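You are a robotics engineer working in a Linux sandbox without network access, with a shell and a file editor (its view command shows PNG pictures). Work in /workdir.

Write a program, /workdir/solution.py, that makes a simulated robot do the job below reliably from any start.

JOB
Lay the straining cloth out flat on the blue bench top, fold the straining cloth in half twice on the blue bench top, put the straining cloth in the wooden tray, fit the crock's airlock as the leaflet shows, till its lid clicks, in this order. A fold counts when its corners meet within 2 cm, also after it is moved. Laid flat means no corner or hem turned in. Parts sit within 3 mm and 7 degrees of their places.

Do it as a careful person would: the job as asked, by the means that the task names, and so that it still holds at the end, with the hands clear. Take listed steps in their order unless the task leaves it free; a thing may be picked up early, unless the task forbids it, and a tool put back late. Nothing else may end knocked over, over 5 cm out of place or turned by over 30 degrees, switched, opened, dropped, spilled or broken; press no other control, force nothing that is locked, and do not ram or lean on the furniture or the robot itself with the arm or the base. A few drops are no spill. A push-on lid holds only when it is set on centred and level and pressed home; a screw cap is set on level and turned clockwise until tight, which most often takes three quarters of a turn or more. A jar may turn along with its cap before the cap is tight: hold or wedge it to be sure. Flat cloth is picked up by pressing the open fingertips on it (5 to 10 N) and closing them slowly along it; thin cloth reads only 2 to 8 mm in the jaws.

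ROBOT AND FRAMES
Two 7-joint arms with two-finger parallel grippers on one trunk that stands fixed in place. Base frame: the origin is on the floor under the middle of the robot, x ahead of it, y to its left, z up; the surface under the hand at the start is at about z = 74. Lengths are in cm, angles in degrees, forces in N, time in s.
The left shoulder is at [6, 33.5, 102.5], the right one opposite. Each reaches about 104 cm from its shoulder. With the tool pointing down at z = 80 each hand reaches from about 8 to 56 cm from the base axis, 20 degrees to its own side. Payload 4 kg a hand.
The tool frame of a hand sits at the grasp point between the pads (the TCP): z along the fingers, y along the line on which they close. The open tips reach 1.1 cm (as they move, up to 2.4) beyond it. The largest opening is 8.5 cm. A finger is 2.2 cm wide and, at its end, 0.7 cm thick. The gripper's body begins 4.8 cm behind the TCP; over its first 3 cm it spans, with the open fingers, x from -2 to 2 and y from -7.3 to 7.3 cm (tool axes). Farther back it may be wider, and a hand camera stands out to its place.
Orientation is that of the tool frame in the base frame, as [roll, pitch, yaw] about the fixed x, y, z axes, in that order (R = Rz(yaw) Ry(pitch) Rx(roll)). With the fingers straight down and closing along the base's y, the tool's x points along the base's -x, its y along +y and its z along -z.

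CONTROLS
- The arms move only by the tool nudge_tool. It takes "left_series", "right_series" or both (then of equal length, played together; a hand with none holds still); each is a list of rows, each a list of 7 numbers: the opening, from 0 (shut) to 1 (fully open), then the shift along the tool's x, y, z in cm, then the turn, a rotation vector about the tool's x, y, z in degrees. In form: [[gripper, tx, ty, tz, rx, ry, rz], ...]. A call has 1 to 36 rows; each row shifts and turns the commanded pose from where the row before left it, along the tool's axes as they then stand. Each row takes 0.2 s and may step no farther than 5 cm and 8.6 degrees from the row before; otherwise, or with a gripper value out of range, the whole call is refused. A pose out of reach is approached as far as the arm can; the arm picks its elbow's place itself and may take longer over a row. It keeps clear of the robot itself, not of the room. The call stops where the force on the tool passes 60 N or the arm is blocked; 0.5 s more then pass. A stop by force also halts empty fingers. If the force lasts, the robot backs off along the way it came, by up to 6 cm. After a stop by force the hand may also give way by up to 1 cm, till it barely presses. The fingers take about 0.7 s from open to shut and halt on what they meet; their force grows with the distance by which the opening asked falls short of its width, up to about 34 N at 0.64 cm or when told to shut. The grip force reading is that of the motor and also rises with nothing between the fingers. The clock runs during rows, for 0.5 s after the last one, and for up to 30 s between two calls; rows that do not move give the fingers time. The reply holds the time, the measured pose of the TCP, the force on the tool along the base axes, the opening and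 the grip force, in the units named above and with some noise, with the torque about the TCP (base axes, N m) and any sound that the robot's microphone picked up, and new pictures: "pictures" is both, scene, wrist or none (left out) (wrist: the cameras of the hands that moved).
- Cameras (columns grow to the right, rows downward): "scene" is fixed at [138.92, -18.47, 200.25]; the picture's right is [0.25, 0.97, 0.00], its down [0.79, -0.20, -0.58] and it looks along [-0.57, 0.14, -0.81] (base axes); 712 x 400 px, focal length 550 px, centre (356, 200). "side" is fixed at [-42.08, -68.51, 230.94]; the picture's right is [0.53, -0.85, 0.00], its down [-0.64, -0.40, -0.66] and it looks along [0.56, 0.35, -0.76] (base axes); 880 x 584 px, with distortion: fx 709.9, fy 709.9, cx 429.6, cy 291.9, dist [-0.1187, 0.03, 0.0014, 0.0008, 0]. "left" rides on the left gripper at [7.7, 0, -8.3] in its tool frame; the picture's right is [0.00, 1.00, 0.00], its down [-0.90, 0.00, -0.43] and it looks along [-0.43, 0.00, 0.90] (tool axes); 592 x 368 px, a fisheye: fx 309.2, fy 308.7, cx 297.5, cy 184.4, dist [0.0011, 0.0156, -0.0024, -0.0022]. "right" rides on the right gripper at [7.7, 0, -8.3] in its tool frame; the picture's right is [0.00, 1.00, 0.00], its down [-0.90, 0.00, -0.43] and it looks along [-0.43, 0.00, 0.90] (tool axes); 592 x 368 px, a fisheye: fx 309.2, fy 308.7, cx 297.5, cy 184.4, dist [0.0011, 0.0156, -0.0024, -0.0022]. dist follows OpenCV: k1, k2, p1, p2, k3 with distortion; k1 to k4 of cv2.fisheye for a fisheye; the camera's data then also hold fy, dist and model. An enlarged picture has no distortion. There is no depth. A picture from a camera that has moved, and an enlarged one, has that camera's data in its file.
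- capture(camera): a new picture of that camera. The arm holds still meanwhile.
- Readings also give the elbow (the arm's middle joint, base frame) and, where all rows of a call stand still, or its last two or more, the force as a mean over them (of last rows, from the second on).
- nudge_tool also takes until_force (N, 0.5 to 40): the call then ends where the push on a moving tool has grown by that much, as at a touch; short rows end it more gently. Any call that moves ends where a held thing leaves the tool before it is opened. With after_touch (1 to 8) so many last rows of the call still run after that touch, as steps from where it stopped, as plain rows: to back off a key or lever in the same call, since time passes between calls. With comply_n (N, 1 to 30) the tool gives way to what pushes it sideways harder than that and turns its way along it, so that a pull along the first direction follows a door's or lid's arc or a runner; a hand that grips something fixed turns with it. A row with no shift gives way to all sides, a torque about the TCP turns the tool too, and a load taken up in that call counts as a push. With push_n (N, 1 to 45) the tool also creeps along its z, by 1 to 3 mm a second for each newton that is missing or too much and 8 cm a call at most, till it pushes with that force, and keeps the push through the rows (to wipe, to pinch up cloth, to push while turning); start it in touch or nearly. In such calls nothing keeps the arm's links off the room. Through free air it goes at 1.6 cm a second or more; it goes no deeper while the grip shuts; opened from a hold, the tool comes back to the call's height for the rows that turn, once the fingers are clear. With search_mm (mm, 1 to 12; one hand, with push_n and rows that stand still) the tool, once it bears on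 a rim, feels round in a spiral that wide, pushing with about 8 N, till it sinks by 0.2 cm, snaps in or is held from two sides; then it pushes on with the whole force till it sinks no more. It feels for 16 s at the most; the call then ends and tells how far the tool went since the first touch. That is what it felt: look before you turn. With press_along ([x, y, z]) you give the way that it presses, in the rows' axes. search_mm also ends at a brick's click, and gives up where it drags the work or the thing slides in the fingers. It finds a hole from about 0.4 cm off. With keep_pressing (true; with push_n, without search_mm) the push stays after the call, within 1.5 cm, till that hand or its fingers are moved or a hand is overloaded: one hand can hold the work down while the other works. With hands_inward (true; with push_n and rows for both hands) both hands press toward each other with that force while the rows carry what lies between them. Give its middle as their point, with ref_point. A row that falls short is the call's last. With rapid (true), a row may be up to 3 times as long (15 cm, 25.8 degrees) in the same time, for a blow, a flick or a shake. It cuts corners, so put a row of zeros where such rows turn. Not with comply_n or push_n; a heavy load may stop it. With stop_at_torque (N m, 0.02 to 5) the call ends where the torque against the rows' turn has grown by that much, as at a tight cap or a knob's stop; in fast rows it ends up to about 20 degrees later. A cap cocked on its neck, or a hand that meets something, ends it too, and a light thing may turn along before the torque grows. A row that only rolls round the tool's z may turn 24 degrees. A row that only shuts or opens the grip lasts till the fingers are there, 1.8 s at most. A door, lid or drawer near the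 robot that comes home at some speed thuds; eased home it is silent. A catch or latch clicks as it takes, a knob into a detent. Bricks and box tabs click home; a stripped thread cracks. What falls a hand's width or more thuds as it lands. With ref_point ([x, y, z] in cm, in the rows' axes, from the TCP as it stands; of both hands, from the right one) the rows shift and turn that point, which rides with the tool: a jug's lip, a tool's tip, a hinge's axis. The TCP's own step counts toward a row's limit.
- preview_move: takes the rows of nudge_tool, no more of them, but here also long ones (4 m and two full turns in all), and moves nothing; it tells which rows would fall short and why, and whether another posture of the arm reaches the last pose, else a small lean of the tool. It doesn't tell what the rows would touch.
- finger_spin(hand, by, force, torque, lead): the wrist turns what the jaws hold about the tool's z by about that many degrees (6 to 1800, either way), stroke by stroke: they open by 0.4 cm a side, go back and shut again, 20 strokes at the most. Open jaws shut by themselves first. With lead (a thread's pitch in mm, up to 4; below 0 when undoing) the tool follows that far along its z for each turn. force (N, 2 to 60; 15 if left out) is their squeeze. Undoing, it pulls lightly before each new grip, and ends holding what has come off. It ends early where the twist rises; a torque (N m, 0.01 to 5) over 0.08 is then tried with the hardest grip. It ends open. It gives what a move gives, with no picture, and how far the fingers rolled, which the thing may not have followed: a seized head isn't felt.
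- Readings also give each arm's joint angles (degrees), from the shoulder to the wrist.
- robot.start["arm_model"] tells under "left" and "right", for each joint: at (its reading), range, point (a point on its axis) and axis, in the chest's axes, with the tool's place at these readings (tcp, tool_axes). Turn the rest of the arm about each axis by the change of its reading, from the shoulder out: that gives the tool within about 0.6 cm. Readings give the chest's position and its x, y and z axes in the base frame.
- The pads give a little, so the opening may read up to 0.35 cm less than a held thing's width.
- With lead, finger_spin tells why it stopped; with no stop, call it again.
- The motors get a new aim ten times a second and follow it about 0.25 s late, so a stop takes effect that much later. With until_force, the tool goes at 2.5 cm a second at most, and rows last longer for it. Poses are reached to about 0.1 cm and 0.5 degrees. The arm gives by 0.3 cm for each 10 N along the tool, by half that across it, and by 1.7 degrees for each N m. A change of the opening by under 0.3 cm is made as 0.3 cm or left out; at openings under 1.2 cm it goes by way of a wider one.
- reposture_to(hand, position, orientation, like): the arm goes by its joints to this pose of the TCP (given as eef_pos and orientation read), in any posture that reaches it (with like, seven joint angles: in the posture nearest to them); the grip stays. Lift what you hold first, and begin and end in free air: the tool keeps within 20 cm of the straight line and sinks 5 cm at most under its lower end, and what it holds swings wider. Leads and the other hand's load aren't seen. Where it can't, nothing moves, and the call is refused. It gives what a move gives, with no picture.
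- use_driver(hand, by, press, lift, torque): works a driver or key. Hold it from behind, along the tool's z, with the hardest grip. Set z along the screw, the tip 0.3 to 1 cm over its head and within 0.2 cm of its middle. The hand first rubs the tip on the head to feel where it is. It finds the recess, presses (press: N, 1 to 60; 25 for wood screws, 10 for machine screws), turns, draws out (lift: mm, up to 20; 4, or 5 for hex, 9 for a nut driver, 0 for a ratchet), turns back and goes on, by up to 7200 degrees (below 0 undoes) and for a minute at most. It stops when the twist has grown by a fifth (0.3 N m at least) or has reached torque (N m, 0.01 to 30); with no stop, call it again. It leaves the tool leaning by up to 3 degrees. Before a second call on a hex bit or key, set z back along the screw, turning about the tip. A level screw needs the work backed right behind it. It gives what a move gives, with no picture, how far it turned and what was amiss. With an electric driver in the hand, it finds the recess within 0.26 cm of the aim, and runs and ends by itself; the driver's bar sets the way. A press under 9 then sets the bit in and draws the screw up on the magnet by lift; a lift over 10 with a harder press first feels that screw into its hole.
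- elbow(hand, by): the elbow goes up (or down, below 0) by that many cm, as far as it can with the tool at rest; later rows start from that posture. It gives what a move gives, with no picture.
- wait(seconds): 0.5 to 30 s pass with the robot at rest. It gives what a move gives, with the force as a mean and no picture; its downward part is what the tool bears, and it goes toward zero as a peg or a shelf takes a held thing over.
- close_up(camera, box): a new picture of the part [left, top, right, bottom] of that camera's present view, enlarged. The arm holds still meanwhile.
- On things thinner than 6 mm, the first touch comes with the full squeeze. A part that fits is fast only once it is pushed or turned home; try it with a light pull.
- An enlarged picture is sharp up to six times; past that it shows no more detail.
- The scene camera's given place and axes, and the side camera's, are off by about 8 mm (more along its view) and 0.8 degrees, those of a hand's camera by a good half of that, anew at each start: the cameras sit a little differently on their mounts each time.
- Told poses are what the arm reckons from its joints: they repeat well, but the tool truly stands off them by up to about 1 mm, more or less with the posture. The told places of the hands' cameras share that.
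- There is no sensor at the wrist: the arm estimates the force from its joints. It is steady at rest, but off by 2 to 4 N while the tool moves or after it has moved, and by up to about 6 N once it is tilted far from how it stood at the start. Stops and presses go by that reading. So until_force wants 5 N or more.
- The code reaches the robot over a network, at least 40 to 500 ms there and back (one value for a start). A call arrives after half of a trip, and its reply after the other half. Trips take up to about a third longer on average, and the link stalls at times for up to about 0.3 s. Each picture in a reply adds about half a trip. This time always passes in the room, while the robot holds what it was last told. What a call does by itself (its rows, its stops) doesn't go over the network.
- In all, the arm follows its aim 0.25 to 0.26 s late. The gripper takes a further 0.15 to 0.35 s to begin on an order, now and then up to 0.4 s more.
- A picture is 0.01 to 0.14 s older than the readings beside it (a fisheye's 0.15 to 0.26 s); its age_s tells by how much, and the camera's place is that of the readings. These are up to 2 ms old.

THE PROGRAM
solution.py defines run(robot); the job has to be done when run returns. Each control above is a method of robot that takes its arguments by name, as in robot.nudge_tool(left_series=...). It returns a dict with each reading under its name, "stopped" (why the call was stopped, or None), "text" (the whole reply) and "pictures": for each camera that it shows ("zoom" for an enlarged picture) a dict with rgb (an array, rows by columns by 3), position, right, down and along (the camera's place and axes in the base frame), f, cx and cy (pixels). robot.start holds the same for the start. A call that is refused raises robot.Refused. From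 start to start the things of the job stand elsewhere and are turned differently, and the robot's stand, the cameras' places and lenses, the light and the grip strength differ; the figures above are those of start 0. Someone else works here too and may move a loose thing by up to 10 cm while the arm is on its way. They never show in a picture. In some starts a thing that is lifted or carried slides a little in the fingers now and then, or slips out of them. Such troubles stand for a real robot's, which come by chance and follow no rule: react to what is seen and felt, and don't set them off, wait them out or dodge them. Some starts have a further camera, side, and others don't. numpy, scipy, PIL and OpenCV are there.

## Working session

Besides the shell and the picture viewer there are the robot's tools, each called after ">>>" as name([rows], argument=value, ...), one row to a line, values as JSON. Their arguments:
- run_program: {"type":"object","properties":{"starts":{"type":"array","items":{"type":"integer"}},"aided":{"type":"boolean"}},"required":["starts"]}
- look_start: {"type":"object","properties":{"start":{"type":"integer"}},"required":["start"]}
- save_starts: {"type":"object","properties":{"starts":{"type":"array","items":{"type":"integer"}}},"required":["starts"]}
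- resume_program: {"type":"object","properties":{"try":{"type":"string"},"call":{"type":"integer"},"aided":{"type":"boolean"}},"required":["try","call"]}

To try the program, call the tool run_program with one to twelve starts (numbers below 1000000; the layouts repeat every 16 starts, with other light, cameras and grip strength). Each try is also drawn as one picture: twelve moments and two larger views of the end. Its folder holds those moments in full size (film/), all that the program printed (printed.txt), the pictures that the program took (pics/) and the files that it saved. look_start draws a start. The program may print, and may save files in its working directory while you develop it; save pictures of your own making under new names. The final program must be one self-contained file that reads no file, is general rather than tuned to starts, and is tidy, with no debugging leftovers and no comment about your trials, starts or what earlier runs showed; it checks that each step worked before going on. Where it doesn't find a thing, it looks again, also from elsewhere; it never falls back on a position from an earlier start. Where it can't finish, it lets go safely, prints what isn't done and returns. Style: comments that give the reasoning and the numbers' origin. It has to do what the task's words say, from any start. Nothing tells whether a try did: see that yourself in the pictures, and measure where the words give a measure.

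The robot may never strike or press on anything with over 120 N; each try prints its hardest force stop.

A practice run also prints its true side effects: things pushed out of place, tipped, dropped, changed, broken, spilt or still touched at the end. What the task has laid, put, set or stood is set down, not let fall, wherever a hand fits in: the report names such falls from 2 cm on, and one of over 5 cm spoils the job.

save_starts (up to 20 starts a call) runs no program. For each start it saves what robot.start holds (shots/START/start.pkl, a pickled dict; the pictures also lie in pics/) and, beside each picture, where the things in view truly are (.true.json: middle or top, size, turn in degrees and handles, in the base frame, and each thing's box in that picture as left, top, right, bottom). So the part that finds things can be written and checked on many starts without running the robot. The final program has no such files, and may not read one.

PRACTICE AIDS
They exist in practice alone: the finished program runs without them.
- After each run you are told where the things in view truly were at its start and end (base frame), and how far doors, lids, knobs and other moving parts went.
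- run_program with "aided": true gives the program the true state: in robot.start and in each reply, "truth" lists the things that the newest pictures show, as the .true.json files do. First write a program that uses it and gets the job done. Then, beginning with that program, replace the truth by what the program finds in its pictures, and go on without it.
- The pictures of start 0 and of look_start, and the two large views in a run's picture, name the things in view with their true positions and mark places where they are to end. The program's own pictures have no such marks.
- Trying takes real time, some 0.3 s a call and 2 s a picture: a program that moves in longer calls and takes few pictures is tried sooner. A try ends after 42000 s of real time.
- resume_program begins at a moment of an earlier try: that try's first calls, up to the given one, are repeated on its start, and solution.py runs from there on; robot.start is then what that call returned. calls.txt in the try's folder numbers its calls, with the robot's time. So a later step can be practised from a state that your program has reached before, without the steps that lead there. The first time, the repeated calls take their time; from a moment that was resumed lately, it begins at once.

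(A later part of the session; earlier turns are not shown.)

```bash
cd /workdir; cat src/f_cloth_see.py src/g_site.py src/j_run.py
```

```text
# ------------------------------------------------------------------------------------------ seeing the cloth

WIDTH, LENGTH = 34.4, 39.0              # along the hems and between them
STRIPE = 3.9                            # from a hem to the middle of its pair of stripes
WHOLE = [(LENGTH, WIDTH), (WIDTH, LENGTH)]

# Corners go near left, near right, far right, far left. size is (depth, width), as it should be. The tips are
# where the cloth comes nearest to the corners, the gaps how near, and spill how far it sticks out of the rectangle.
Outline = namedtuple('Outline', 'corners angle size tips gaps spill')


def sides_of(outline):
    """Lengths of the near, right, far and left side."""
    return distance(outline.corners, np.roll(outline.corners, -1, 0))


def cloth_mask(plan, allowed):
    """The largest patch of cream with red stripes, out to the sharpest edge round it."""
    allowed = allowed & plan.seen
    stripes = plan.coloured((30, 70), 0.3) & allowed
    burnt = plan.rgb[..., :2].min(2) > 243              # in a bright picture the cream turns white
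    pale = (plan.warm > 0.05) & (plan.strength < 0.42) & (abs(plan.red) < 0.16) & (plan.light > -0.7) | burnt
    patches = plan.morph(pale & allowed | stripes, cv2.MORPH_CLOSE, 0.3)
    patches = plan.morph(patches, cv2.MORPH_OPEN, 0.4)          # without the joints of the floor
    core = largest(plan.morph(ndi.binary_fill_holes(patches), cv2.MORPH_OPEN, 1.0))
    if (core & pale).sum() < 50 * plan.density ** 2:
        return None
    # Glare turns the blue top grey, so only what is nearly as warm as the cloth, or clearly blue, is sure.
    cream, zone = np.percentile(plan.warm[core & pale], 60), plan.morph(core, cv2.MORPH_DILATE, 1.6)
    markers = np.zeros(core.shape, np.int32)
    wood = plan.morph(plan.coloured((5, 28), 0.45), cv2.MORPH_OPEN, 0.5)
    markers[(plan.warm < cream - 0.28) | wood | ~allowed | ~zone] = 1
    sure = pale & (plan.warm > cream - 0.09) | burnt | stripes
    markers[plan.morph(sure & patches & zone, cv2.MORPH_ERODE, 0.1)] = 2
    grown = cv2.watershed(np.ascontiguousarray(plan.rgb), markers) == 2
    return ndi.binary_fill_holes(largest(plan.morph(grown, cv2.MORPH_OPEN, 0.2)))


class Cloth:
    """The cloth as one picture shows it."""

    def __init__(self, plan, mask):
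        self.plan, self.mask = plan, mask
        self.open = mask.sum() / plan.density ** 2 / (WIDTH * LENGTH)
        self.centre = plan.points[mask].mean(0)
        self.rim = plan.rim(mask)
        red = plan.coloured((30, 70), 0.3) & plan.morph(mask, cv2.MORPH_ERODE, 0.2)
        self.stripes = plan.points[::2, ::2][red[::2, ::2]]

    def outline(self, sizes):
        """The rectangle of one of the sizes that most of the rim and the stripes agree with.

        The far side counts for less: it is the one that was held last, and may be turned in.
        """
        line, best = np.arange(-60, 60, 0.1), None

        def tally(places, blur):
            return ndi.gaussian_filter1d(np.histogram(places, np.r_[line, 60])[0].astype(float), blur * 10)

        for angle in np.arange(-45, 45, 0.5):
            rim, stripes = (spun(points - self.centre, -angle) for points in (self.rim, self.stripes))
            rims, reds = [tally(each, 0.4) for each in rim.T], [tally(each, 0.9) for each in stripes.T]
            for size in sizes:
                score, middle = 0, []
                for span, edges, red, trust in zip(size, rims, reds, (0.5, 1)):
                    def at(values, offset):
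                        return np.interp(line + offset, line, values)

                    below = np.cumsum(edges)
                    outside = at(below, -span / 2 - 1) + below[-1] - at(below, span / 2 + 1)
                    votes = at(edges, -span / 2) + trust * at(edges, span / 2) - 0.08 * outside
                    if span == LENGTH:
                        votes += at(red, STRIPE - span / 2) + at(red, span / 2 - STRIPE)
                    score += votes.max()
                    middle.append(line[votes.argmax()] + 0.05)
                if best is None or score > best[0]:
                    best = (score, angle, np.array(size), np.array(middle))
        _, angle, size, middle = best
        rim = spun(self.rim - self.centre, -angle) - middle
        corners = np.array([self.corner(size / 2 - rim * signs, size) * -signs + size / 2 * signs
                            for signs in np.array([(-1, 1), (-1, -1), (1, -1), (1, 1)])])
        corners = self.centre + spun(corners + middle, angle)
        tips = self.rim[distance(self.rim[:, None], corners).argmin(0)]
        if distance(tips, corners)[:2].max() > 2 and distance(*tips[:2]) > size[1] - 0.8:
            corners[:2] = tips[:2]                      # the near side is all there, only askew
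        return Outline(corners, angle, size, tips, distance(tips, corners), (abs(rim) - size / 2).max())

    @staticmethod
    def corner(rim, size):
        """Where the two sides meet, with the rim given from the rectangle's corner inward. Cloth shears a little."""
        corner = np.zeros(2)
        for axis in (0, 1):
            along, off = rim[:, 1 - axis], rim[:, axis]
            near = (along > 2.5) & (along < min(14, size[1 - axis] - 2.5)) & (abs(off) < 2)
            if near.sum() > 70:
                line = np.polyfit(along[near], off[near], 1)
                if abs(line[0]) < 0.15 and np.std(off[near] - np.polyval(line, along[near])) < 0.2:
                    corner[axis] = line[1]
        return corner

    def hem_ends(self):
        """Both ends of the longest run of stripes that shows, left one first, with the way it runs there."""
        if len(self.stripes) < 20:
            return None
        tree = linkage(self.stripes, 'single')
        runs = fcluster(tree, max(4.5, tree[-1, 2] - 0.01), 'distance')     # two hems at most; folds hide a few cm
        found = []
        for run in set(runs):
            points = self.stripes[runs == run]
            apart = distance(points[:, None], points[None])
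            ends = [(points[apart[end] < 2.5].mean(0), unit(points[end] - points[apart[end] < 6].mean(0)))
                    for end in np.unravel_index(apart.argmax(), apart.shape)]
            found.append((apart.max(), sorted(ends, key=lambda end: -end[0][1])))
        length, ends = max(found, key=lambda each: each[0])
        return ends if length > 10 else None


# ------------------------------------------------------------------------------------------------ the bench

class Site:
    """The bench and what stands on it, as last seen."""

    def __init__(self, robot):
        self.arms = Arms(robot)
        self.eyes = Eyes(self.arms)
        self.bench = self.tray = self.heap = self.cloth_y = None
        self.things = {}

    def survey(self):
        """Find everything with both cameras, from further places if the first two don't show it all."""
        eyes = self.eyes
        for count, (x, y, turn) in enumerate([(52, 21, 90), (56, 21, 0), (66, 36, 0), (50, 36, 0), (66, 16, 0)]):
            eyes.aim({hand: eyes.viewpoint(hand, (x, y * SIDE[hand], 122), -turn * SIDE[hand]) for hand in HANDS})
            for hand in HANDS:
                eyes.whole(hand)
            if count == 0:
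                continue
            left, right = (eyes.calibrate(hand) for hand in HANDS)
            self.bench = bench = find_bench(left)
            if bench:
                self.tray = next(filter(None, (find_tray(picture, bench) for picture in right[::-1])), None)
                self.things = {}
                self.heap = self.cloth_in(right[-1], (bench.left + bench.right) / 2) or self.heap
            if bench and self.tray and self.heap:
                self.cloth_y = self.heap.centre[1]
                self.things = find_things(left, bench, [(*xy, 1.5, TOP + 4) for xy in self.heap.rim[::20]])
                if len(self.things) == len(LOOKS):
                    break
        if 'crock' not in self.things:
            raise Trouble('bench, tray, cloth and crock are not all to be seen')
        self.measure_edge()

    def measure_edge(self):
        """The fingers will work 3 mm from the bench's edge, so it is measured from close by."""
        for y in self.cloth_y + np.array([-16, -28, -4]):
            edge = self.bench.edge
            self.eyes.aim({'right': self.eyes.viewpoint('right', (edge + 8, y, TOP + 25), lean=10)})
            picture = self.eyes.enlarged('right', (edge, y, TOP), 10)
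            edge = edge_near(picture, edge, y + np.arange(-8, 8.1, 0.5), 2.5)
            if edge is not None:
                self.bench = self.bench._replace(edge=edge)
                return
        raise Trouble("the bench's edge is not to be seen")

    def posts(self):
        return posts_of(self.things) + tray_posts(self.tray)

    def cloth_in(self, picture, y, z=TOP + 0.1):
        """The cloth on the bench around y, if the picture shows it."""
        edge, right, left = self.bench
        plan = Plan(picture, (edge + 21, y), 27, z)
        posts = posts_of(self.things)
        if self.tray:
            posts += tray_posts(self.tray) + [(*self.tray.centre, TRAY_SIDE / 2, TRAY_TOP)]
        xs, ys = np.moveaxis(plan.points, -1, 0)
        leaflet = (xs > edge + LEAFLET - 1) & (ys > (left + right) / 2 + 6)
        overhang = (xs > edge - 4.5) & (plan.light > 0)     # the floor and the robot's stand are darker than the top
        mask = cloth_mask(plan, ((xs > edge) | overhang) & (ys > right + 0.3) & ~leaflet & ~plan.hidden_by(posts))
        return None if mask is None else Cloth(plan, mask)

    def see_cloth(self):
        """The cloth from above, with the camera turned and set off so that its fingers are out of the way."""
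        edge, right, left = self.bench
        places = [self.cloth_y, right + 63, right + 35]
        while places:
            y = places.pop(0)
            self.eyes.aim({'left': Arms.REST['left'],
                           'right': self.eyes.viewpoint('right', (edge + 19, y - 12, TOP + 52), 90)})
            picture = self.eyes.enlarged('right', (edge + 21, y, TOP), 27)
            cloth = self.cloth_in(picture, y)
            if cloth is None:
                continue
            if abs(cloth.rim[:, 1] - y).max() > 26 and abs(cloth.centre[1] - y) > 3 and places:
                places[0] = cloth.centre[1]             # it runs out of the picture
                continue
            # From this height the camera's tilt is worth 3 mm; the bench's edge in the same picture takes it out.
            covered = cloth.plan.points[cloth.mask & (cloth.plan.points[..., 0] < edge + 2), 1]
            free = [line for line in y + np.arange(-26, 26, 0.5) if not (abs(covered - line) < 1.5).any()]
            seen = edge_near(picture, edge, free, 1.2) if len(free) > 8 else None
            if seen is not None:
                picture.position[0] += edge - seen
            self.cloth_y = cloth.centre[1]
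            return self.cloth_in(picture, y, TOP + (0.1 if cloth.open > 0.45 else 0.6)) or cloth
        raise Trouble('the cloth is not to be seen on the bench')

    def see_things(self, skip, gap=OPEN):
        """Find the crock and the small things anew, from two sides."""
        edge, _, left = self.bench
        pictures = []
        for x, y in ((18, -44), (24, -22)):
            self.eyes.aim({'left': self.eyes.viewpoint('left', (edge + x, left + y, 122))._replace(gap=gap)})
            pictures.append(self.eyes.whole('left'))
        things = find_things(pictures, self.bench, skip=skip)
        if 'crock' not in things:
            raise Trouble('the crock is not to be seen')
        self.things = things

    def see_tray(self):
        """Find the tray anew, first where it should be. Returns the picture."""
        edge, right, _ = self.bench
        for x, y in (self.tray.centre, (edge + 42, right + 25), (edge + 28, right + 45)):
            self.eyes.aim({'left': Arms.REST['left'], 'right': self.eyes.viewpoint('right', (x - 9, y, 122))})
            picture = self.eyes.whole('right')
            tray = find_tray(picture, self.bench)
            if tray:
                self.tray = tray
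                return picture
        raise Trouble('the tray is not to be seen')

    def move_tray(self, centre, angle, avoid=None):
        """Slide the tray by its left wall, taking hold away from the points to avoid. Returns a picture of it."""
        arms = self.arms
        for _ in range(4):
            picture = self.see_tray()
            tray = self.tray
            if distance(tray.centre, centre) < 2.5 and abs(tray.angle - angle) < 8:
                return picture

            def wall(along, centre=tray.centre, angle=tray.angle):
                return centre + spun((along, (tray.size[1] - TRAY_WALL) / 2), angle)

            along = -6 if avoid is None else max((-6, -9, -3, 0),
                                                 key=lambda along: min(3.5, distance(avoid, wall(along)).min()))
            start, end = wall(along), wall(along, centre, angle)
            lean = min(range(0, 41, 2), key=lambda lean: sum(strain('right', above(xy, 1.6, downward(turn, lean)))
                                                             for xy, turn in ((start, tray.angle), (end, angle))))
            R = downward(tray.angle, lean)
            arms.go({'right': [eased('right', above(start, 20, R, 3.4)), above(start, 5, R, 3.4)]})
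            if not arms.play({'right': [above(start, 1.6, R, 3.4)]}, 0.5, until_force=10):
                arms.play({'right': [Way(gap=0), Way()]})
            if abs(arms.gap('right') - TRAY_WALL) < 0.5:
                ways = [above(wall(along, tray.centre + (centre - tray.centre) * k, turn), 1.75, downward(turn, lean))
                        for k, turn in zip(np.linspace(0, 1, 5), np.linspace(tray.angle, angle, 5))]
                if not arms.play({'right': ways + [above(end, 1.6, ways[-1].R)]}, 2.2):
                    self.tray = tray._replace(centre=np.array(centre), angle=angle)
            arms.play({'right': [Way(gap=3.0), Way(), arms.raised('right', TOP + 10)]}, 3)
        raise Trouble('the tray could not be moved')


# -------------------------------------------------------------------------------------------------- the job

def put_cloth_away(site, to_do):
    """The tray stands where the cloth has to be spread, so it waits in the back corner and is then put back."""
    home, work = site.tray, ClothWork(site)
    corner = (site.bench.edge + 55, site.bench.right + 12.8)
    print('lane', work.lane, 'bench', site.bench, site.tray, site.things)  #DEV
    try:
        for _ in range(3):
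            try:
                site.move_tray(corner, 0, site.heap.rim)
                to_do.update(CLOTH_STEPS)
                flat = work.lay_flat()
                to_do.discard(CLOTH_STEPS[0])
                packet = work.fold_twice(flat)
                to_do.discard(CLOTH_STEPS[1])
                work.put_in_tray(packet)
                to_do.discard(CLOTH_STEPS[2])
                return
            except Trouble as trouble:
                print('Starting over with the cloth:', trouble)
                work.lay_down()
        raise Trouble('three goes at the cloth failed')
    finally:
        site.move_tray(home.centre, home.angle)


CLOTH_STEPS = ['lay the cloth flat', 'fold it twice', 'put it in the tray']
AIRLOCK_STEPS = {name: 'fit the ' + name for name in PARTS}


def run(robot):
    site, steps = Site(robot), CLOTH_STEPS + list(AIRLOCK_STEPS.values())
    to_do = set(steps)
    try:
        site.survey()
        put_cloth_away(site, to_do)
        site.arms.rest()
        airlock = Airlock(site)
        for name, step in AIRLOCK_STEPS.items():
            airlock.fit(name)
            to_do.discard(step)
        print('Done.')
    except (Trouble, robot.Refused) as trouble:
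        print('Stopped: %s. Not done: %s.' % (trouble, ', '.join(step for step in steps if step in to_do)))
    site.arms.play({hand: [site.arms.raised(hand, 104), Arms.REST[hand]] for hand in HANDS})
```

```bash
cd /workdir; cat -n src/h_cloth.py | sed -n 1,270p
```

```text
     1	# -------------------------------------------------------------------------------------- handling the cloth
     2	
     3	# A pinch from above crumples what it takes, so it serves only to open the heap. For the rest the cloth is slid
     4	# over the bench's edge and taken by its faces, the fingers pointing along that edge.
     5	PINCH = 5.0                             # opening that gathers enough cloth to hold
     6	OVERHANG = 2.0                          # most of a finger's width; more than that droops and gets creased
     7	BEFORE_EDGE = FINGER_HALF + 0.3         # from the bench's edge to the middle of the fingers
     8	BITE = 2.5                              # how far the fingertips reach in from the cloth's side
     9	LOW_DIP, HIGH_DIP = 22, 58              # of the fingers: beside the bench, and with the hand's body over it
    10	TOE = 7                                 # keeps the hand's body clear of the bench's edge
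    11	LAYER = 0.2                             # the cloth's thickness
    12	ROLLED = -162                           # the held edge turned over, as far as the last joint allows
    13	
    14	Pinch = namedtuple('Pinch', 'cost xy azimuth way inward')
    15	
    16	
    17	def face_approach(hand, xy):
    18	    """From above to beside the cloth. Tipping over far from the body leads the wrist round its limits."""
    19	    x, y = xy
    20	    s = SIDE[hand]
    21	    return [tip_at(tip, sideways(hand, dip, 0, toe), 6.5) for tip, dip, toe in (
    22	        ((58, y + 14 * s, 99), 48, 0), ((55, y + 4 * s, 96), 27, 0), ((max(46, x + 6), y + 4 * s, 93), LOW_DIP, 0),
    23	        ((x - 1.3, y + 3 * s, TOP + 8), LOW_DIP, -4), ((x - 1.3, y + 3 * s, TOP + 3), LOW_DIP, 2),
    24	        ((x - 1, y + 3 * s, TOP - 0.4), LOW_DIP, TOE))]
    25	
    26	
    27	def face_closing(hand, xy):
    28	    """In over the corner and shut. The hand gives way meanwhile, so the lower fingertip rises straight up."""
    29	    R, dip = sideways(hand, LOW_DIP, 0, TOE), math.radians(LOW_DIP)
    30	    gaps = [6.5, 5.2, 4.0, 2.9, 1.8, 0.9, 0]
    31	
    32	    def place(gap):
    33	        inward = gap / 2 * math.sin(dip) + (TIP - tip_length(gap)) * math.cos(dip)
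    34	        return np.r_[xy + inward * unit(R[:2, 2]), TOP + 0.2 - 0.09 * gap]
    35	
    36	    # The fingers follow an order about a row later than the arm.
    37	    return ([tip_at(place(6.5), R, 6.5, 4)] + [tip_at(place(was), R, gap) for was, gap in zip(gaps, gaps[1:] + [0])]
    38	            + [Way(rows=2)])
    39	
    40	
    41	def face_hold(hand, xy, height, dip, roll, toe=0):
    42	    tip = np.r_[xy, TOP + height]
    43	    return above(xy, height, within_reach(hand, tip, sideways(hand, dip, roll, toe), AHEAD))
    44	
    45	
    46	def face_release(hand, way):
    47	    """Open with the lower finger staying where it is, and draw that finger out from under the cloth."""
    48	    opened, out = way.p + way.R[:, 1] * np.sign(way.R[2, 1]), LEFT * SIDE[hand]
    49	    return [Way(opened + out * aside + UP * up, way.R, 2.0, rows)
    50	            for aside, up, rows in ((0, 0, 3), (0, 0, 2), (2.5, 0.9, 4), (3.2, 4, 1))]
    51	
    52	
    53	def smoothing(hand, way, layers):
    54	    """A corner that was held keeps a curl. Shut fingers stroke it outward, just clear of the flat cloth."""
    55	    outward = np.array([1, SIDE[hand]])
    56	    corner = (way.p + TIP * way.R[:, 2])[:2] + outward * (OVERHANG - BEFORE_EDGE, BITE)
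    57	    return [touching(corner - outward * inside, layers * LAYER + height, way.R)._replace(rows=rows)
    58	            for inside, height, rows in ((3, 3.5, 3), (3, 0.5, 2), (1.5, 0.25, 2), (0, 0.15, 3), (-0.5, 3, 1))]
    59	
    60	
    61	def fold_ways(hand, start, end, layers=1):
    62	    """An arch a little inside the half circle, so the cloth is never taut; the hand rolls over with the edge."""
    63	    arch = [(-0.96, 0.22), (-0.7, 0.56), (-0.35, 0.82), (0, 0.93), (0.35, 0.82), (0.7, 0.52), (0.92, 0.25), (1, 0.1)]
    64	    ways = [face_hold(hand, start + (end - start) * (1 + along) / 2, height * distance(start, end) / 2,
    65	                      np.interp(k, [0.4, 0.9], [LOW_DIP, HIGH_DIP]), max(ROLLED, -198 * k), TOE * (1 - 2 * k))
    66	            for k, (along, height) in zip(np.arange(1, 9) / 8, arch)]
    67	    return ways + [above(end, 0.3 + layers * LAYER, ways[-1].R)]
    68	
    69	
    70	# Drawing the cloth up over the bench's edge strokes it out. x from that edge and height of the grips: hanging
    71	# free, lowered in front of the bench, and drawn in until the tail lies 1 cm inside the edge.
    72	HANG = [(-3.2, 39), (-3.2, 14)]
    73	DRAW = [(3, 4.5), (20, 4), (38.8, 4), (39.8, 2.5), (39.8, 0.4)]
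    74	
    75	
    76	def pinch_choices(hand, cloth, target, closing, posts, turn=0.0):
    77	    """Ways to pinch as near to target as both fingers land on cloth, if possible along closing; best first.
    78	
    79	    turn is how far the cloth will be turned afterward.
    80	    """
    81	    spots, choices = target + grid(7, 0.35), []
    82	    for azimuth in range(-90, 91, 15):
    83	        wide, along = heading(azimuth), heading(azimuth + 90)
    84	        feet = np.array([s * (PINCH / 2 + 0.6) * along + k * wide for s in (1, 0, -1) for k in (-0.7, 0.7)])
    85	        off = distance(spots, target) + 20 * (1 - cloth.plan.at(cloth.mask, spots[:, None] + feet).min(1))
    86	        xy = spots[off.argmin()]
    87	        for lean in (-15, 0, 15, 25, 35, 45):
    88	            way = touching(xy, 0, downward(azimuth, lean), PINCH)
    89	            cost = (off.min() + 2.5 * abs(wide @ closing) + 0.02 * abs(lean - 10) + 0.004 * abs(azimuth + turn)
    90	                    + 3 * strain(hand, way) + 2 * max(0, 1.5 - clearance(way, posts)))
    91	            choices.append(Pinch(cost, xy, azimuth, way, along * np.sign(along @ (cloth.centre - xy))))
    92	    return sorted(choices, key=lambda choice: choice.cost)[:30]
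    93	
    94	
    95	def pinch_pair(cloth, targets, posts):
    96	    """Cost and pinches of the best way to take hold at two targets, each a place and a direction of closing."""
    97	    turn = wrap(90 - angle_of(targets[0][0] - targets[1][0]))
    98	    lefts, rights = (pinch_choices(hand, cloth, *target, posts, turn) for hand, target in zip(HANDS, targets))
    99	    best = (np.inf, None)
   100	    for left in lefts:
   101	        for right in rights:
   102	            if left.cost + right.cost < best[0]:
   103	                room = hands_apart(left.way, right.way)
   104	                cost = left.cost + right.cost + 2 * max(0, 4 - room)
   105	                if room > 1.5 and cost < best[0]:
   106	                    best = (cost, {'left': left, 'right': right})
   107	    return best
   108	
   109	
   110	class ClothWork:
   111	    """Laying flat, folding and putting away, all done in one lane of the bench."""
   112	
   113	    def __init__(self, site):
   114	        self.site, self.arms, self.edge = site, site.arms, site.bench.edge
   115	        self.lane = self.choose_lane()
   116	
   117	    def choose_lane(self):
   118	        """y of the lane: as far left, for the left arm's reach, as leaves that hand room by the small things."""
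   119	        middle, posts = (self.site.bench.left + self.site.bench.right) / 2, posts_of(self.site.things)
   120	
   121	        def room(lane):
   122	            start = np.array([self.edge - BEFORE_EDGE, lane + WIDTH / 2 - BITE + 1])
   123	            draw = [face_hold('left', start + (x, 0), 0.4, HIGH_DIP, ROLLED, -TOE) for x in range(4, 41, 6)]
   124	            ways = (face_approach('left', start) + fold_ways('left', start, start + (LENGTH - 3, 0)) + draw
   125	                    + face_release('left', draw[-1]) + face_release('left', draw[-2]))
   126	            return min(1.5, min(clearance(way, posts) for way in ways))
   127	
   128	        return max(middle - np.arange(13, 21), key=room)
   129	
   130	    def both(self, ways, hands=HANDS):
   131	        return {hand: ways(hand) for hand in hands}
   132	
   133	    def down(self, hands):
   134	        return unit(np.mean([-self.arms.R[hand][2] for hand in hands], 0)).tolist()
   135	
   136	    def holders(self):
   137	        return [hand for hand in HANDS if self.arms.opening[hand] == 0 and self.arms.gap(hand) > 0.05]
   138	
   139	    def check_hold(self):
   140	        if len(self.holders()) < 2:
   141	            raise Trouble('a hand does not hold the cloth')
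   142	
   143	    def width(self):
   144	        return distance(self.arms.tip('left'), self.arms.tip('right'))
   145	
   146	    # ---- sliding
   147	
   148	    def slide(self, spots, pivot, target, turn):
   149	        """Press the cloth with shut fingers at two spots, and move it so that pivot goes to target."""
   150	        arms = self.arms
   151	
   152	        def pose(hand, k, height, dip):
   153	            xy = pivot + (target - pivot) * k + spun(spots[hand] - pivot, turn * k)
   154	            R = turned(UP, turn * (k - 0.5)) @ sideways(hand, dip)
   155	            return touching(xy, height, within_reach(hand, np.r_[xy, TOP + height], R))
   156	
   157	        dip = max((80, 70, 60), key=lambda dip: min(6, hands_apart(*(pose(hand, 1, 0, dip) for hand in HANDS))))
   158	        arms.go(self.both(lambda hand: [arms.raised(hand, 95)] + [pose(hand, 0, z, dip) for z in (20, 3)]))
   159	        arms.play(self.both(lambda hand: [pose(hand, 0, 0.7, dip)]), 1.1)
   160	        steps = np.linspace(0, 1, int(abs(turn) / 5) + 2)[1:]
   161	        # The force reading is off by up to 4 N, and with less than 3 N the fingers slip on the cloth.
   162	        stopped = arms.play(self.both(lambda hand: [Way(rows=8)] + [pose(hand, k, 0.7, dip) for k in steps] + [Way()]),
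   163	                            1.5, push_n=8, press_along=self.down(HANDS))
   164	        apart = unit(arms.p['left'] - arms.p['right'])
   165	        arms.play(self.both(lambda hand: [arms.shifted(hand, 1.5 * UP),
   166	                                          arms.shifted(hand, 6 * UP + 2 * SIDE[hand] * apart)]))
   167	        self.site.cloth_y += target[1] - pivot[1]
   168	        peek('slid')  #DEV
   169	        if stopped:
   170	            raise Trouble('sliding the cloth was stopped')
   171	
   172	    def quarter_turn(self, outline):
   173	        """Turn the folded cloth to the left. Each hand presses near the side that goes ahead, so nothing buckles."""
   174	        middle, (depth, width) = outline.corners.mean(0), outline.size
   175	        spots = self.both(lambda hand: middle + SIDE[hand] * spun((5 - depth / 2, width / 2 - 5), outline.angle))
   176	        self.slide(spots, middle, np.array([self.edge + 3 + width / 2, self.lane]), 90 - outline.angle)
   177	        return self.see(outline.size[::-1])
   178	
   179	    def slide_to_edge(self, outline):
   180	        """Make the near side overhang, each hand leading with the side that goes ahead."""
   181	        near, angle = outline.corners[:2].mean(0), angle_of(outline.corners[0] - outline.corners[1]) - 90
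   182	        target = np.array([self.edge - OVERHANG, np.clip(near[1], self.lane - 2, self.lane + 1)])
   183	        spots = {}
   184	        for hand, corner, gap in zip(HANDS, outline.corners, outline.gaps[::-1]):
   185	            along = 6.5 if corner[0] > target[0] - 0.9 else max(6.5, outline.size[0] - gap - 6.5)
   186	            spots[hand] = corner + spun((along, -4.5 * SIDE[hand]), angle)
   187	        self.slide(spots, near, target, -angle)
   188	
   189	    def see(self, size):
   190	        """The outline of the cloth, which has to be a rectangle of this size."""
   191	        cloth = self.site.see_cloth()
   192	        outline = cloth.outline([size])
   193	        note(cloth, outline)  #DEV
   194	        if outline.spill > 3 or outline.gaps[2:].max() > 3:
   195	            raise Trouble('the cloth has lost its shape')
   196	        return outline
   197	
   198	    def see_again(self, earlier, flat):
   199	        """What overhangs droops out of sight, so a flat cloth's near corners are reckoned from its far ones."""
   200	        if not flat:
   201	            cloth = self.site.see_cloth()
   202	            note(cloth, cloth.outline([earlier.size]))  #DEV
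   203	            return cloth.outline([earlier.size])
   204	        outline = self.see(earlier.size)
   205	        outline.corners[:2, 0] = outline.corners[:1:-1, 0] - sides_of(earlier)[::-2] * heading(outline.angle)[0]
   206	        return outline
   207	
   208	    def at_edge(self, outline, flat=True):
   209	        """Slide the cloth until it is seen to overhang as it should. Returns the outline there."""
   210	        for _ in range(5):
   211	            x, y = outline.corners[:2].T
   212	            if abs(self.edge - OVERHANG - x).max() < (0.7 if flat else 1) and abs(y.mean() - self.lane) < 4:
   213	                return outline
   214	            self.slide_to_edge(outline)
   215	            outline = self.see_again(outline, flat)
   216	        raise Trouble("the cloth would not slide to the bench's edge")
   217	
   218	    # ---- taking hold and letting go
   219	
   220	    def take_corners(self, outline, flat=True):
   221	        """Take the near corners by their faces. Returns the outline at that time and where the fingertips are."""
   222	        arms = self.arms
   223	        for _ in range(3):
   224	            outline = self.at_edge(outline, flat)
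   225	            tips = {hand: np.array([self.edge - BEFORE_EDGE, corner[1] - BITE * SIDE[hand]])
   226	                    for hand, corner in zip(HANDS, outline.corners)}
   227	            approach = self.both(lambda hand: face_approach(hand, tips[hand]))
   228	            arms.go(self.both(lambda hand: [arms.raised(hand, 98), approach[hand][0]]), 4.8, 1.5)
   229	            for hand in HANDS:
   230	                arms.lift_elbow(hand, 20)
   231	            arms.go(self.both(lambda hand: approach[hand][1:]), 4.5, 0.35)
   232	            stopped = arms.play(self.both(lambda hand: face_closing(hand, tips[hand])), 1.5)
   233	            if not stopped:
   234	                arms.squeeze(HANDS)
   235	            peek('faced')  #DEV
   236	            if not stopped and len(self.holders()) == 2:
   237	                return outline, tips
   238	            print('The fingers missed a corner.')
   239	            arms.play(self.both(lambda hand: [Way(gap=6.5)] + approach[hand][::-1]), 3)
   240	            outline = self.see_again(outline, flat)
   241	        raise Trouble('the corners could not be taken')
   242	
   243	    def let_go_of_faces(self, layers=None):
   244	        """If told how many layers lie there, smooth the corners too."""
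   245	        arms = self.arms
   246	        held = self.both(lambda hand: Way(arms.p[hand], arms.R[hand]))
   247	        peek('down')  #DEV
   248	        arms.play(self.both(lambda hand: face_release(hand, held[hand])))
   249	        peek('free')  #DEV
   250	        if layers:
   251	            arms.play(self.both(lambda hand: smoothing(hand, held[hand], layers)))
   252	        self.site.cloth_y = (arms.tip('left')[1] + arms.tip('right')[1]) / 2
   253	        tips = self.both(lambda hand: arms.tip(hand) + 10 * UP + 2 * SIDE[hand] * LEFT)
   254	        arms.play(self.both(lambda hand: [eased(hand, tip_at(tips[hand], within_reach(hand, tips[hand], held[hand].R)))]))
   255	        arms.rest()
   256	
   257	    def pinch(self, pinches):
   258	        """Press with 7 N and shut slowly, the inner finger staying put, so that only the rim is drawn in."""
   259	        arms = self.arms
   260	
   261	        def pose(hand, height, attempt=0):
   262	            return touching(pinches[hand].xy + 0.7 * attempt * pinches[hand].inward, height, pinches[hand].way.R, PINCH)
   263	
   264	        def high(hand):
   265	            xy = pinches[hand].xy
   266	            return above(xy, 22, within_reach(hand, np.r_[xy, TOP + 22], pinches[hand].way.R), PINCH)
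   267	
   268	        def stroke(hand):
   269	            inward, fingers = np.r_[pinches[hand].inward, 0], arms.R[hand][:, 2]
   270	            return [Way(rows=4)] + [
```

```bash
cd /workdir; cat -n src/h_cloth.py | sed -n 270,490p
```

```text
   270	            return [Way(rows=4)] + [
   271	                arms.shifted(hand, inward * (PINCH - gap) / 2 - fingers * (tip_length(gap) - tip_length(PINCH)), gap)
   272	                for gap in np.linspace(PINCH, 0, 9)[1:]] + [Way(rows=2)]
   273	
   274	        empty = list(pinches)
   275	        arms.go(self.both(lambda hand: [arms.raised(hand, 98), high(hand), pose(hand, 10)], empty))
   276	        for attempt in range(3):
   277	            arms.play(self.both(lambda hand: [pose(hand, 2.5, attempt)], empty), 3)
   278	            arms.play(self.both(lambda hand: [pose(hand, 0.45, attempt)], empty), 1.1)
   279	            arms.play(self.both(stroke, empty), push_n=7 + attempt, press_along=self.down(empty))
   280	            arms.play(self.both(lambda hand: [arms.shifted(hand, 0.25 * UP)], empty))
   281	            arms.squeeze(empty)
   282	            empty = [hand for hand in empty if arms.gap(hand) < 0.18]       # two layers read 0.24 or more
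   283	            if not empty:
   284	                return
   285	            arms.play(self.both(lambda hand: [Way(gap=3), arms.shifted(hand, 2 * UP, PINCH)], empty))
   286	        self.let_go(pinches)
   287	        raise Trouble('the pinch took no cloth')
   288	
   289	    def let_go(self, hands):
   290	        """Open outward, so that the inner finger doesn't push the cloth, and rise."""
   291	        arms = self.arms
   292	        arms.play(self.both(lambda hand: [arms.shifted(hand, 1.7 * SIDE[hand] * LEFT + z * UP, 3.4, rows)
   293	                                          for z, rows in ((0, 3), (0, 1), (2, 2), (6, 1))], hands))
   294	
   295	    def carried(self, hand, x, height, width, azimuth=0.0):
   296	        xy = np.array([self.edge + x, self.lane + SIDE[hand] * width / 2])
   297	        R = sideways(hand, 80, -SIDE[hand] * azimuth)
   298	        return above(xy, height, within_reach(hand, np.r_[xy, TOP + height], R))
   299	
   300	    def lay_down(self):
   301	        """Lift whatever is held clear, and lay it down along the lane. This also gives a heap a new shape."""
   302	        arms, hands = self.arms, self.holders()
   303	        idle = [hand for hand in HANDS if hand not in hands]
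   304	        if idle:
   305	            arms.play(self.both(lambda hand: [Way(gap=3.4), arms.shifted(hand, 4 * SIDE[hand] * LEFT + 3 * UP)], idle))
   306	            arms.rest(idle)
   307	        if hands:
   308	            width = min(self.width(), 24) if len(hands) == 2 else 8
   309	            x = min(14, np.mean([arms.tip(hand)[0] for hand in hands]) - self.edge)
   310	            for stage in ([(x, 46)], [(14, 46), (22, 20), (32, 3)]):
   311	                arms.play(self.both(lambda hand: [self.carried(hand, *place, width) for place in stage], hands), 3)
   312	            self.let_go(hands)
   313	            self.site.cloth_y = self.lane
   314	            arms.rest()
   315	
   316	    # ---- laying flat
   317	
   318	    def pinch_pass(self, pinches):
   319	        """Pinch with both hands, stretch the cloth between them and draw it over the edge."""
   320	        arms = self.arms
   321	        self.pinch(pinches)
   322	        left, right = (pinches[hand].xy for hand in HANDS)
   323	        width, x = np.clip(self.width(), 13, 24), (left[0] + right[0]) / 2 - self.edge
   324	        turn = wrap(90 - angle_of(left - right))
   325	
   326	        def pose(hand, x, height):
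   327	            untwisted = pinches[hand].azimuth + turn        # more than a quarter turn from there rolls the side in
   328	            return self.carried(hand, x, height, width, np.clip(0, untwisted - 90, untwisted + 90))
   329	
   330	        arms.go(self.both(lambda hand: [arms.shifted(hand, 5 * UP), pose(hand, x / 2 + 5, 24), pose(hand, 10, 39)]),
   331	                4, 0.8)
   332	        self.check_hold()
   333	        apart = LEFT * (33 - width) / 2
   334	        arms.play(self.both(lambda hand: [arms.shifted(hand, SIDE[hand] * apart)]), 0.5, until_force=6)
   335	        width = self.width() - 0.8
   336	        arms.squeeze(HANDS)
   337	        self.check_hold()
   338	        peek('taut')  #DEV
   339	        for stage, step in ((HANG, 3.5), (DRAW, 2.5)):
   340	            arms.go(self.both(lambda hand: [pose(hand, *place) for place in stage]), step, 1)
   341	            self.check_hold()
   342	        self.let_go(HANDS)
   343	        self.site.cloth_y = self.lane
   344	
   345	    def face_pass(self, outline):
   346	        """Take the near corners by their faces and draw the cloth over the edge."""
   347	        arms = self.arms
   348	        tips = self.take_corners(outline, flat=False)[1]
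   349	        half = (tips['left'][1] - tips['right'][1]) / 2
   350	
   351	        def pose(hand, x, height, dip, roll):
   352	            y = np.interp(height, [22, 39], [self.lane, max(self.lane, -20)])   # high up, the right wrist needs that
   353	            return face_hold(hand, np.array([self.edge + x, y + half * SIDE[hand]]), height, dip, roll, -TOE)
   354	
   355	        for ways, step in ((lambda hand: [pose(hand, 0, 8, LOW_DIP, -40), pose(hand, 2, 22, 26, -90)], 2.5),
   356	                           (lambda hand: [pose(hand, *place, 30, -90) for place in HANG], 3.5),
   357	                           (lambda hand: [pose(hand, *place, HIGH_DIP, ROLLED) for place in DRAW], 2.5)):
   358	            arms.go(self.both(ways), step, 1)
   359	            self.check_hold()
   360	        self.let_go_of_faces(layers=1)
   361	
   362	    def reshuffle(self, cloth):
   363	        """Lift the cloth by the point that sticks out most, which is likely to be a corner."""
   364	        target = cloth.rim[distance(cloth.rim, cloth.centre).argmax()]
   365	        best = self.both(lambda hand: pinch_choices(hand, cloth, target, unit(target - cloth.centre),
   366	                                                    self.site.posts())[0])
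   367	        hand = min(HANDS, key=lambda hand: best[hand].cost)
   368	        self.arms.rest()
   369	        self.pinch({hand: best[hand]})
   370	        self.arms.play({hand: [self.arms.shifted(hand, 5 * UP)]})
   371	        self.lay_down()
   372	
   373	    def pinch_best_side(self, cloth, outline, tried):
   374	        """A pass by the two neighbouring corners that lie best, so that a side that is turned in hangs free."""
   375	        posts, options = self.site.posts(), []
   376	        if outline is None:                             # too crumpled to show its shape, but stripes mark the hems
   377	            ends = cloth.hem_ends()
   378	            if ends:
   379	                options.append((*pinch_pair(cloth, [(end, across(run)) for end, run in ends], posts), 'hem'))
   380	        else:
   381	            # The far corners were held last, and a pinch leaves even a true corner 3 cm or more short.
   382	            doubts = np.r_[outline.gaps[:2], 1 + np.maximum(0, outline.gaps[2:] - 3) / 2]
   383	            for side, corners in {'near': [0, 1], 'right': [1, 2], 'left': [3, 0], 'far': [3, 2]}.items():
   384	                cost, pinches = pinch_pair(cloth, [(outline.tips[k], unit(outline.corners[k] - cloth.centre))
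   385	                                                   for k in corners], posts)
   386	                cost = doubts[corners].sum() + cost / 3 + 3 * tried.count(side) + 2 * (side == 'far')
   387	                options.append((cost, pinches, side))
   388	        print('SIDES', [(side, round(float(cost), 1)) for cost, _, side in options])  #DEV
   389	        _, pinches, side = min(options, key=lambda option: option[0], default=(0, None, None))
   390	        tried.append(side)
   391	        if pinches:
   392	            self.pinch_pass(pinches)
   393	        else:
   394	            self.reshuffle(cloth)
   395	
   396	    def lay_flat(self):
   397	        """Returns the outline once all four corners show and every side has its length."""
   398	        best, tried = 0, []                             # the moves since the cloth last got more open
   399	        for _ in range(16):
   400	            cloth = self.site.see_cloth()
   401	            outline = cloth.outline(WHOLE) if cloth.open >= 0.45 else None
   402	            note(cloth, outline)  #DEV
   403	            # Clean corners read within 0.5 cm of the rectangle's, turned ones 1.3 or more. Between lie those
   404	            # that keep a curl, and these have to do once further passes haven't taken it out.
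   405	            allowed = min(1.2, 0.8 + 0.2 * tried.count('faces'))
   406	            if outline and outline.spill < 2 and max(*outline.gaps, *np.tile(outline.size[::-1], 2)
   407	                                                     - sides_of(outline) - 0.4) <= allowed:
   408	                return outline
   409	            if cloth.open > best + 0.03:
   410	                best, tried = cloth.open, []
   411	            try:
   412	                if len(tried) > 4:
   413	                    best = 0
   414	                    self.reshuffle(cloth)
   415	                elif outline and outline.gaps[:2].max() <= 2 and cloth.open > 0.58 and tried[-3:] != ['faces'] * 3:
   416	                    tried.append('faces')
   417	                    self.face_pass(outline)
   418	                else:
   419	                    self.pinch_best_side(cloth, outline, tried)
   420	            except Trouble as trouble:
   421	                print('Laying the cloth flat:', trouble)
   422	                self.lay_down()
   423	        raise Trouble('the cloth would not lie flat')
   424	
   425	    # ---- folding and putting away
   426	
   427	    def fold(self, outline, layers):
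   428	        """Fold the near side of so many layers onto the far one. Returns the new outline."""
   429	        outline, tips = self.take_corners(outline)
   430	        ends = {}
   431	        for hand, near, far in zip(HANDS, outline.corners[:2], outline.corners[:1:-1]):
   432	            along, aside = spun(tips[hand] - near, -outline.angle)
   433	            ends[hand] = far + spun((-along, aside), outline.angle)
   434	        for part, step in ((slice(4), 2.5), (slice(4, None), 2)):
   435	            self.arms.go(self.both(lambda hand: fold_ways(hand, tips[hand], ends[hand], layers)[part]), step, 0.5)
   436	            self.check_hold()
   437	        self.let_go_of_faces(2 * layers)
   438	        folded = self.see(outline.size * (0.5, 1))
   439	        # Corners that miss each other by d make the whole wider by d, or deeper by half of it. The bend takes 1 cm.
   440	        misses = sides_of(folded) * (1, 2, 1, 2) + (0, 1, 0, 1) - sides_of(outline)
   441	        print('MISSES', misses)  #DEV
   442	        if misses.max() > 2.2:
   443	            raise Trouble('the corners of the fold do not meet')
   444	        return folded
   445	
   446	    def fold_twice(self, outline):
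   447	        return self.fold(self.quarter_turn(self.fold(outline, 1)), 2)
   448	
   449	    def put_in_tray(self, packet):
   450	        """Fetch the tray behind the packet, lift that by its fold and lay it in, far side first."""
   451	        site, arms = self.site, self.arms
   452	        depth = packet.size[0]
   453	        packet = self.at_edge(packet)
   454	        site.move_tray((self.edge - OVERHANG + depth + 3 + TRAY_SIDE / 2, self.lane + 2), 0)
   455	        tips = self.take_corners(packet)[1]
   456	        tray, half = site.tray, (tips['left'][1] - tips['right'][1]) / 2
   457	        length = depth - (OVERHANG - BEFORE_EDGE)       # from the grips to the far side
   458	
   459	        def over_tray(hand, x, height, dip, roll):
   460	            xy = tray.centre + spun((x, half * SIDE[hand]), tray.angle)
   461	            return face_hold(hand, xy, TRAY_FLOOR - TOP + height, dip, roll)
   462	
   463	        first = depth / 2 + 0.9                         # the far side is dragged back by the 0.9 cm
   464	        lay = [(first - (length + 0.9) * k, (length + 1) * (1 - k) + math.sin(math.pi * k) + 0.7 * k,
   465	                np.interp(k, [0.2, 0.9], [30, 62]), -70 * (1 - k)) for k in np.linspace(0, 1, 6)]
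   466	        arms.go(self.both(lambda hand: [face_hold(hand, tips[hand] + (1, 0), 6, LOW_DIP, -30, TOE),
   467	                                        face_hold(hand, tips[hand] + (6, 0), length + 6, 30, -70)]), 2, 1)
   468	        self.check_hold()
   469	        arms.go(self.both(lambda hand: [over_tray(hand, first, length + 6, 30, -70), Way(rows=3)]), 2, 1)
   470	        self.check_hold()
   471	        peek('over')  #DEV
   472	        arms.go(self.both(lambda hand: [over_tray(hand, *place) for place in lay]), 1.5, 1)
   473	        self.let_go_of_faces()
   474	        self.check_in_tray(packet.size)
   475	
   476	    def check_in_tray(self, size):
   477	        self.site.see_tray()
   478	        tray = self.site.tray
   479	        picture = self.site.eyes.enlarged('right', np.r_[tray.centre, TRAY_FLOOR], 16)
   480	        plan = Plan(picture, tray.centre, 16, TRAY_FLOOR + 0.6)
   481	        mask = cloth_mask(plan, abs(spun(plan.points - tray.centre, -tray.angle)).max(2) < TRAY_SIDE / 2)
   482	        cloth = None if mask is None else Cloth(plan, mask)
   483	        outline = cloth and cloth.outline([size])
   484	        note(cloth, outline)  #DEV
   485	        if not outline or outline.spill > 2.5 or outline.gaps.max() > 2.5:
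   486	            raise Trouble('the cloth does not lie folded in the tray')
   487	
   488	
```

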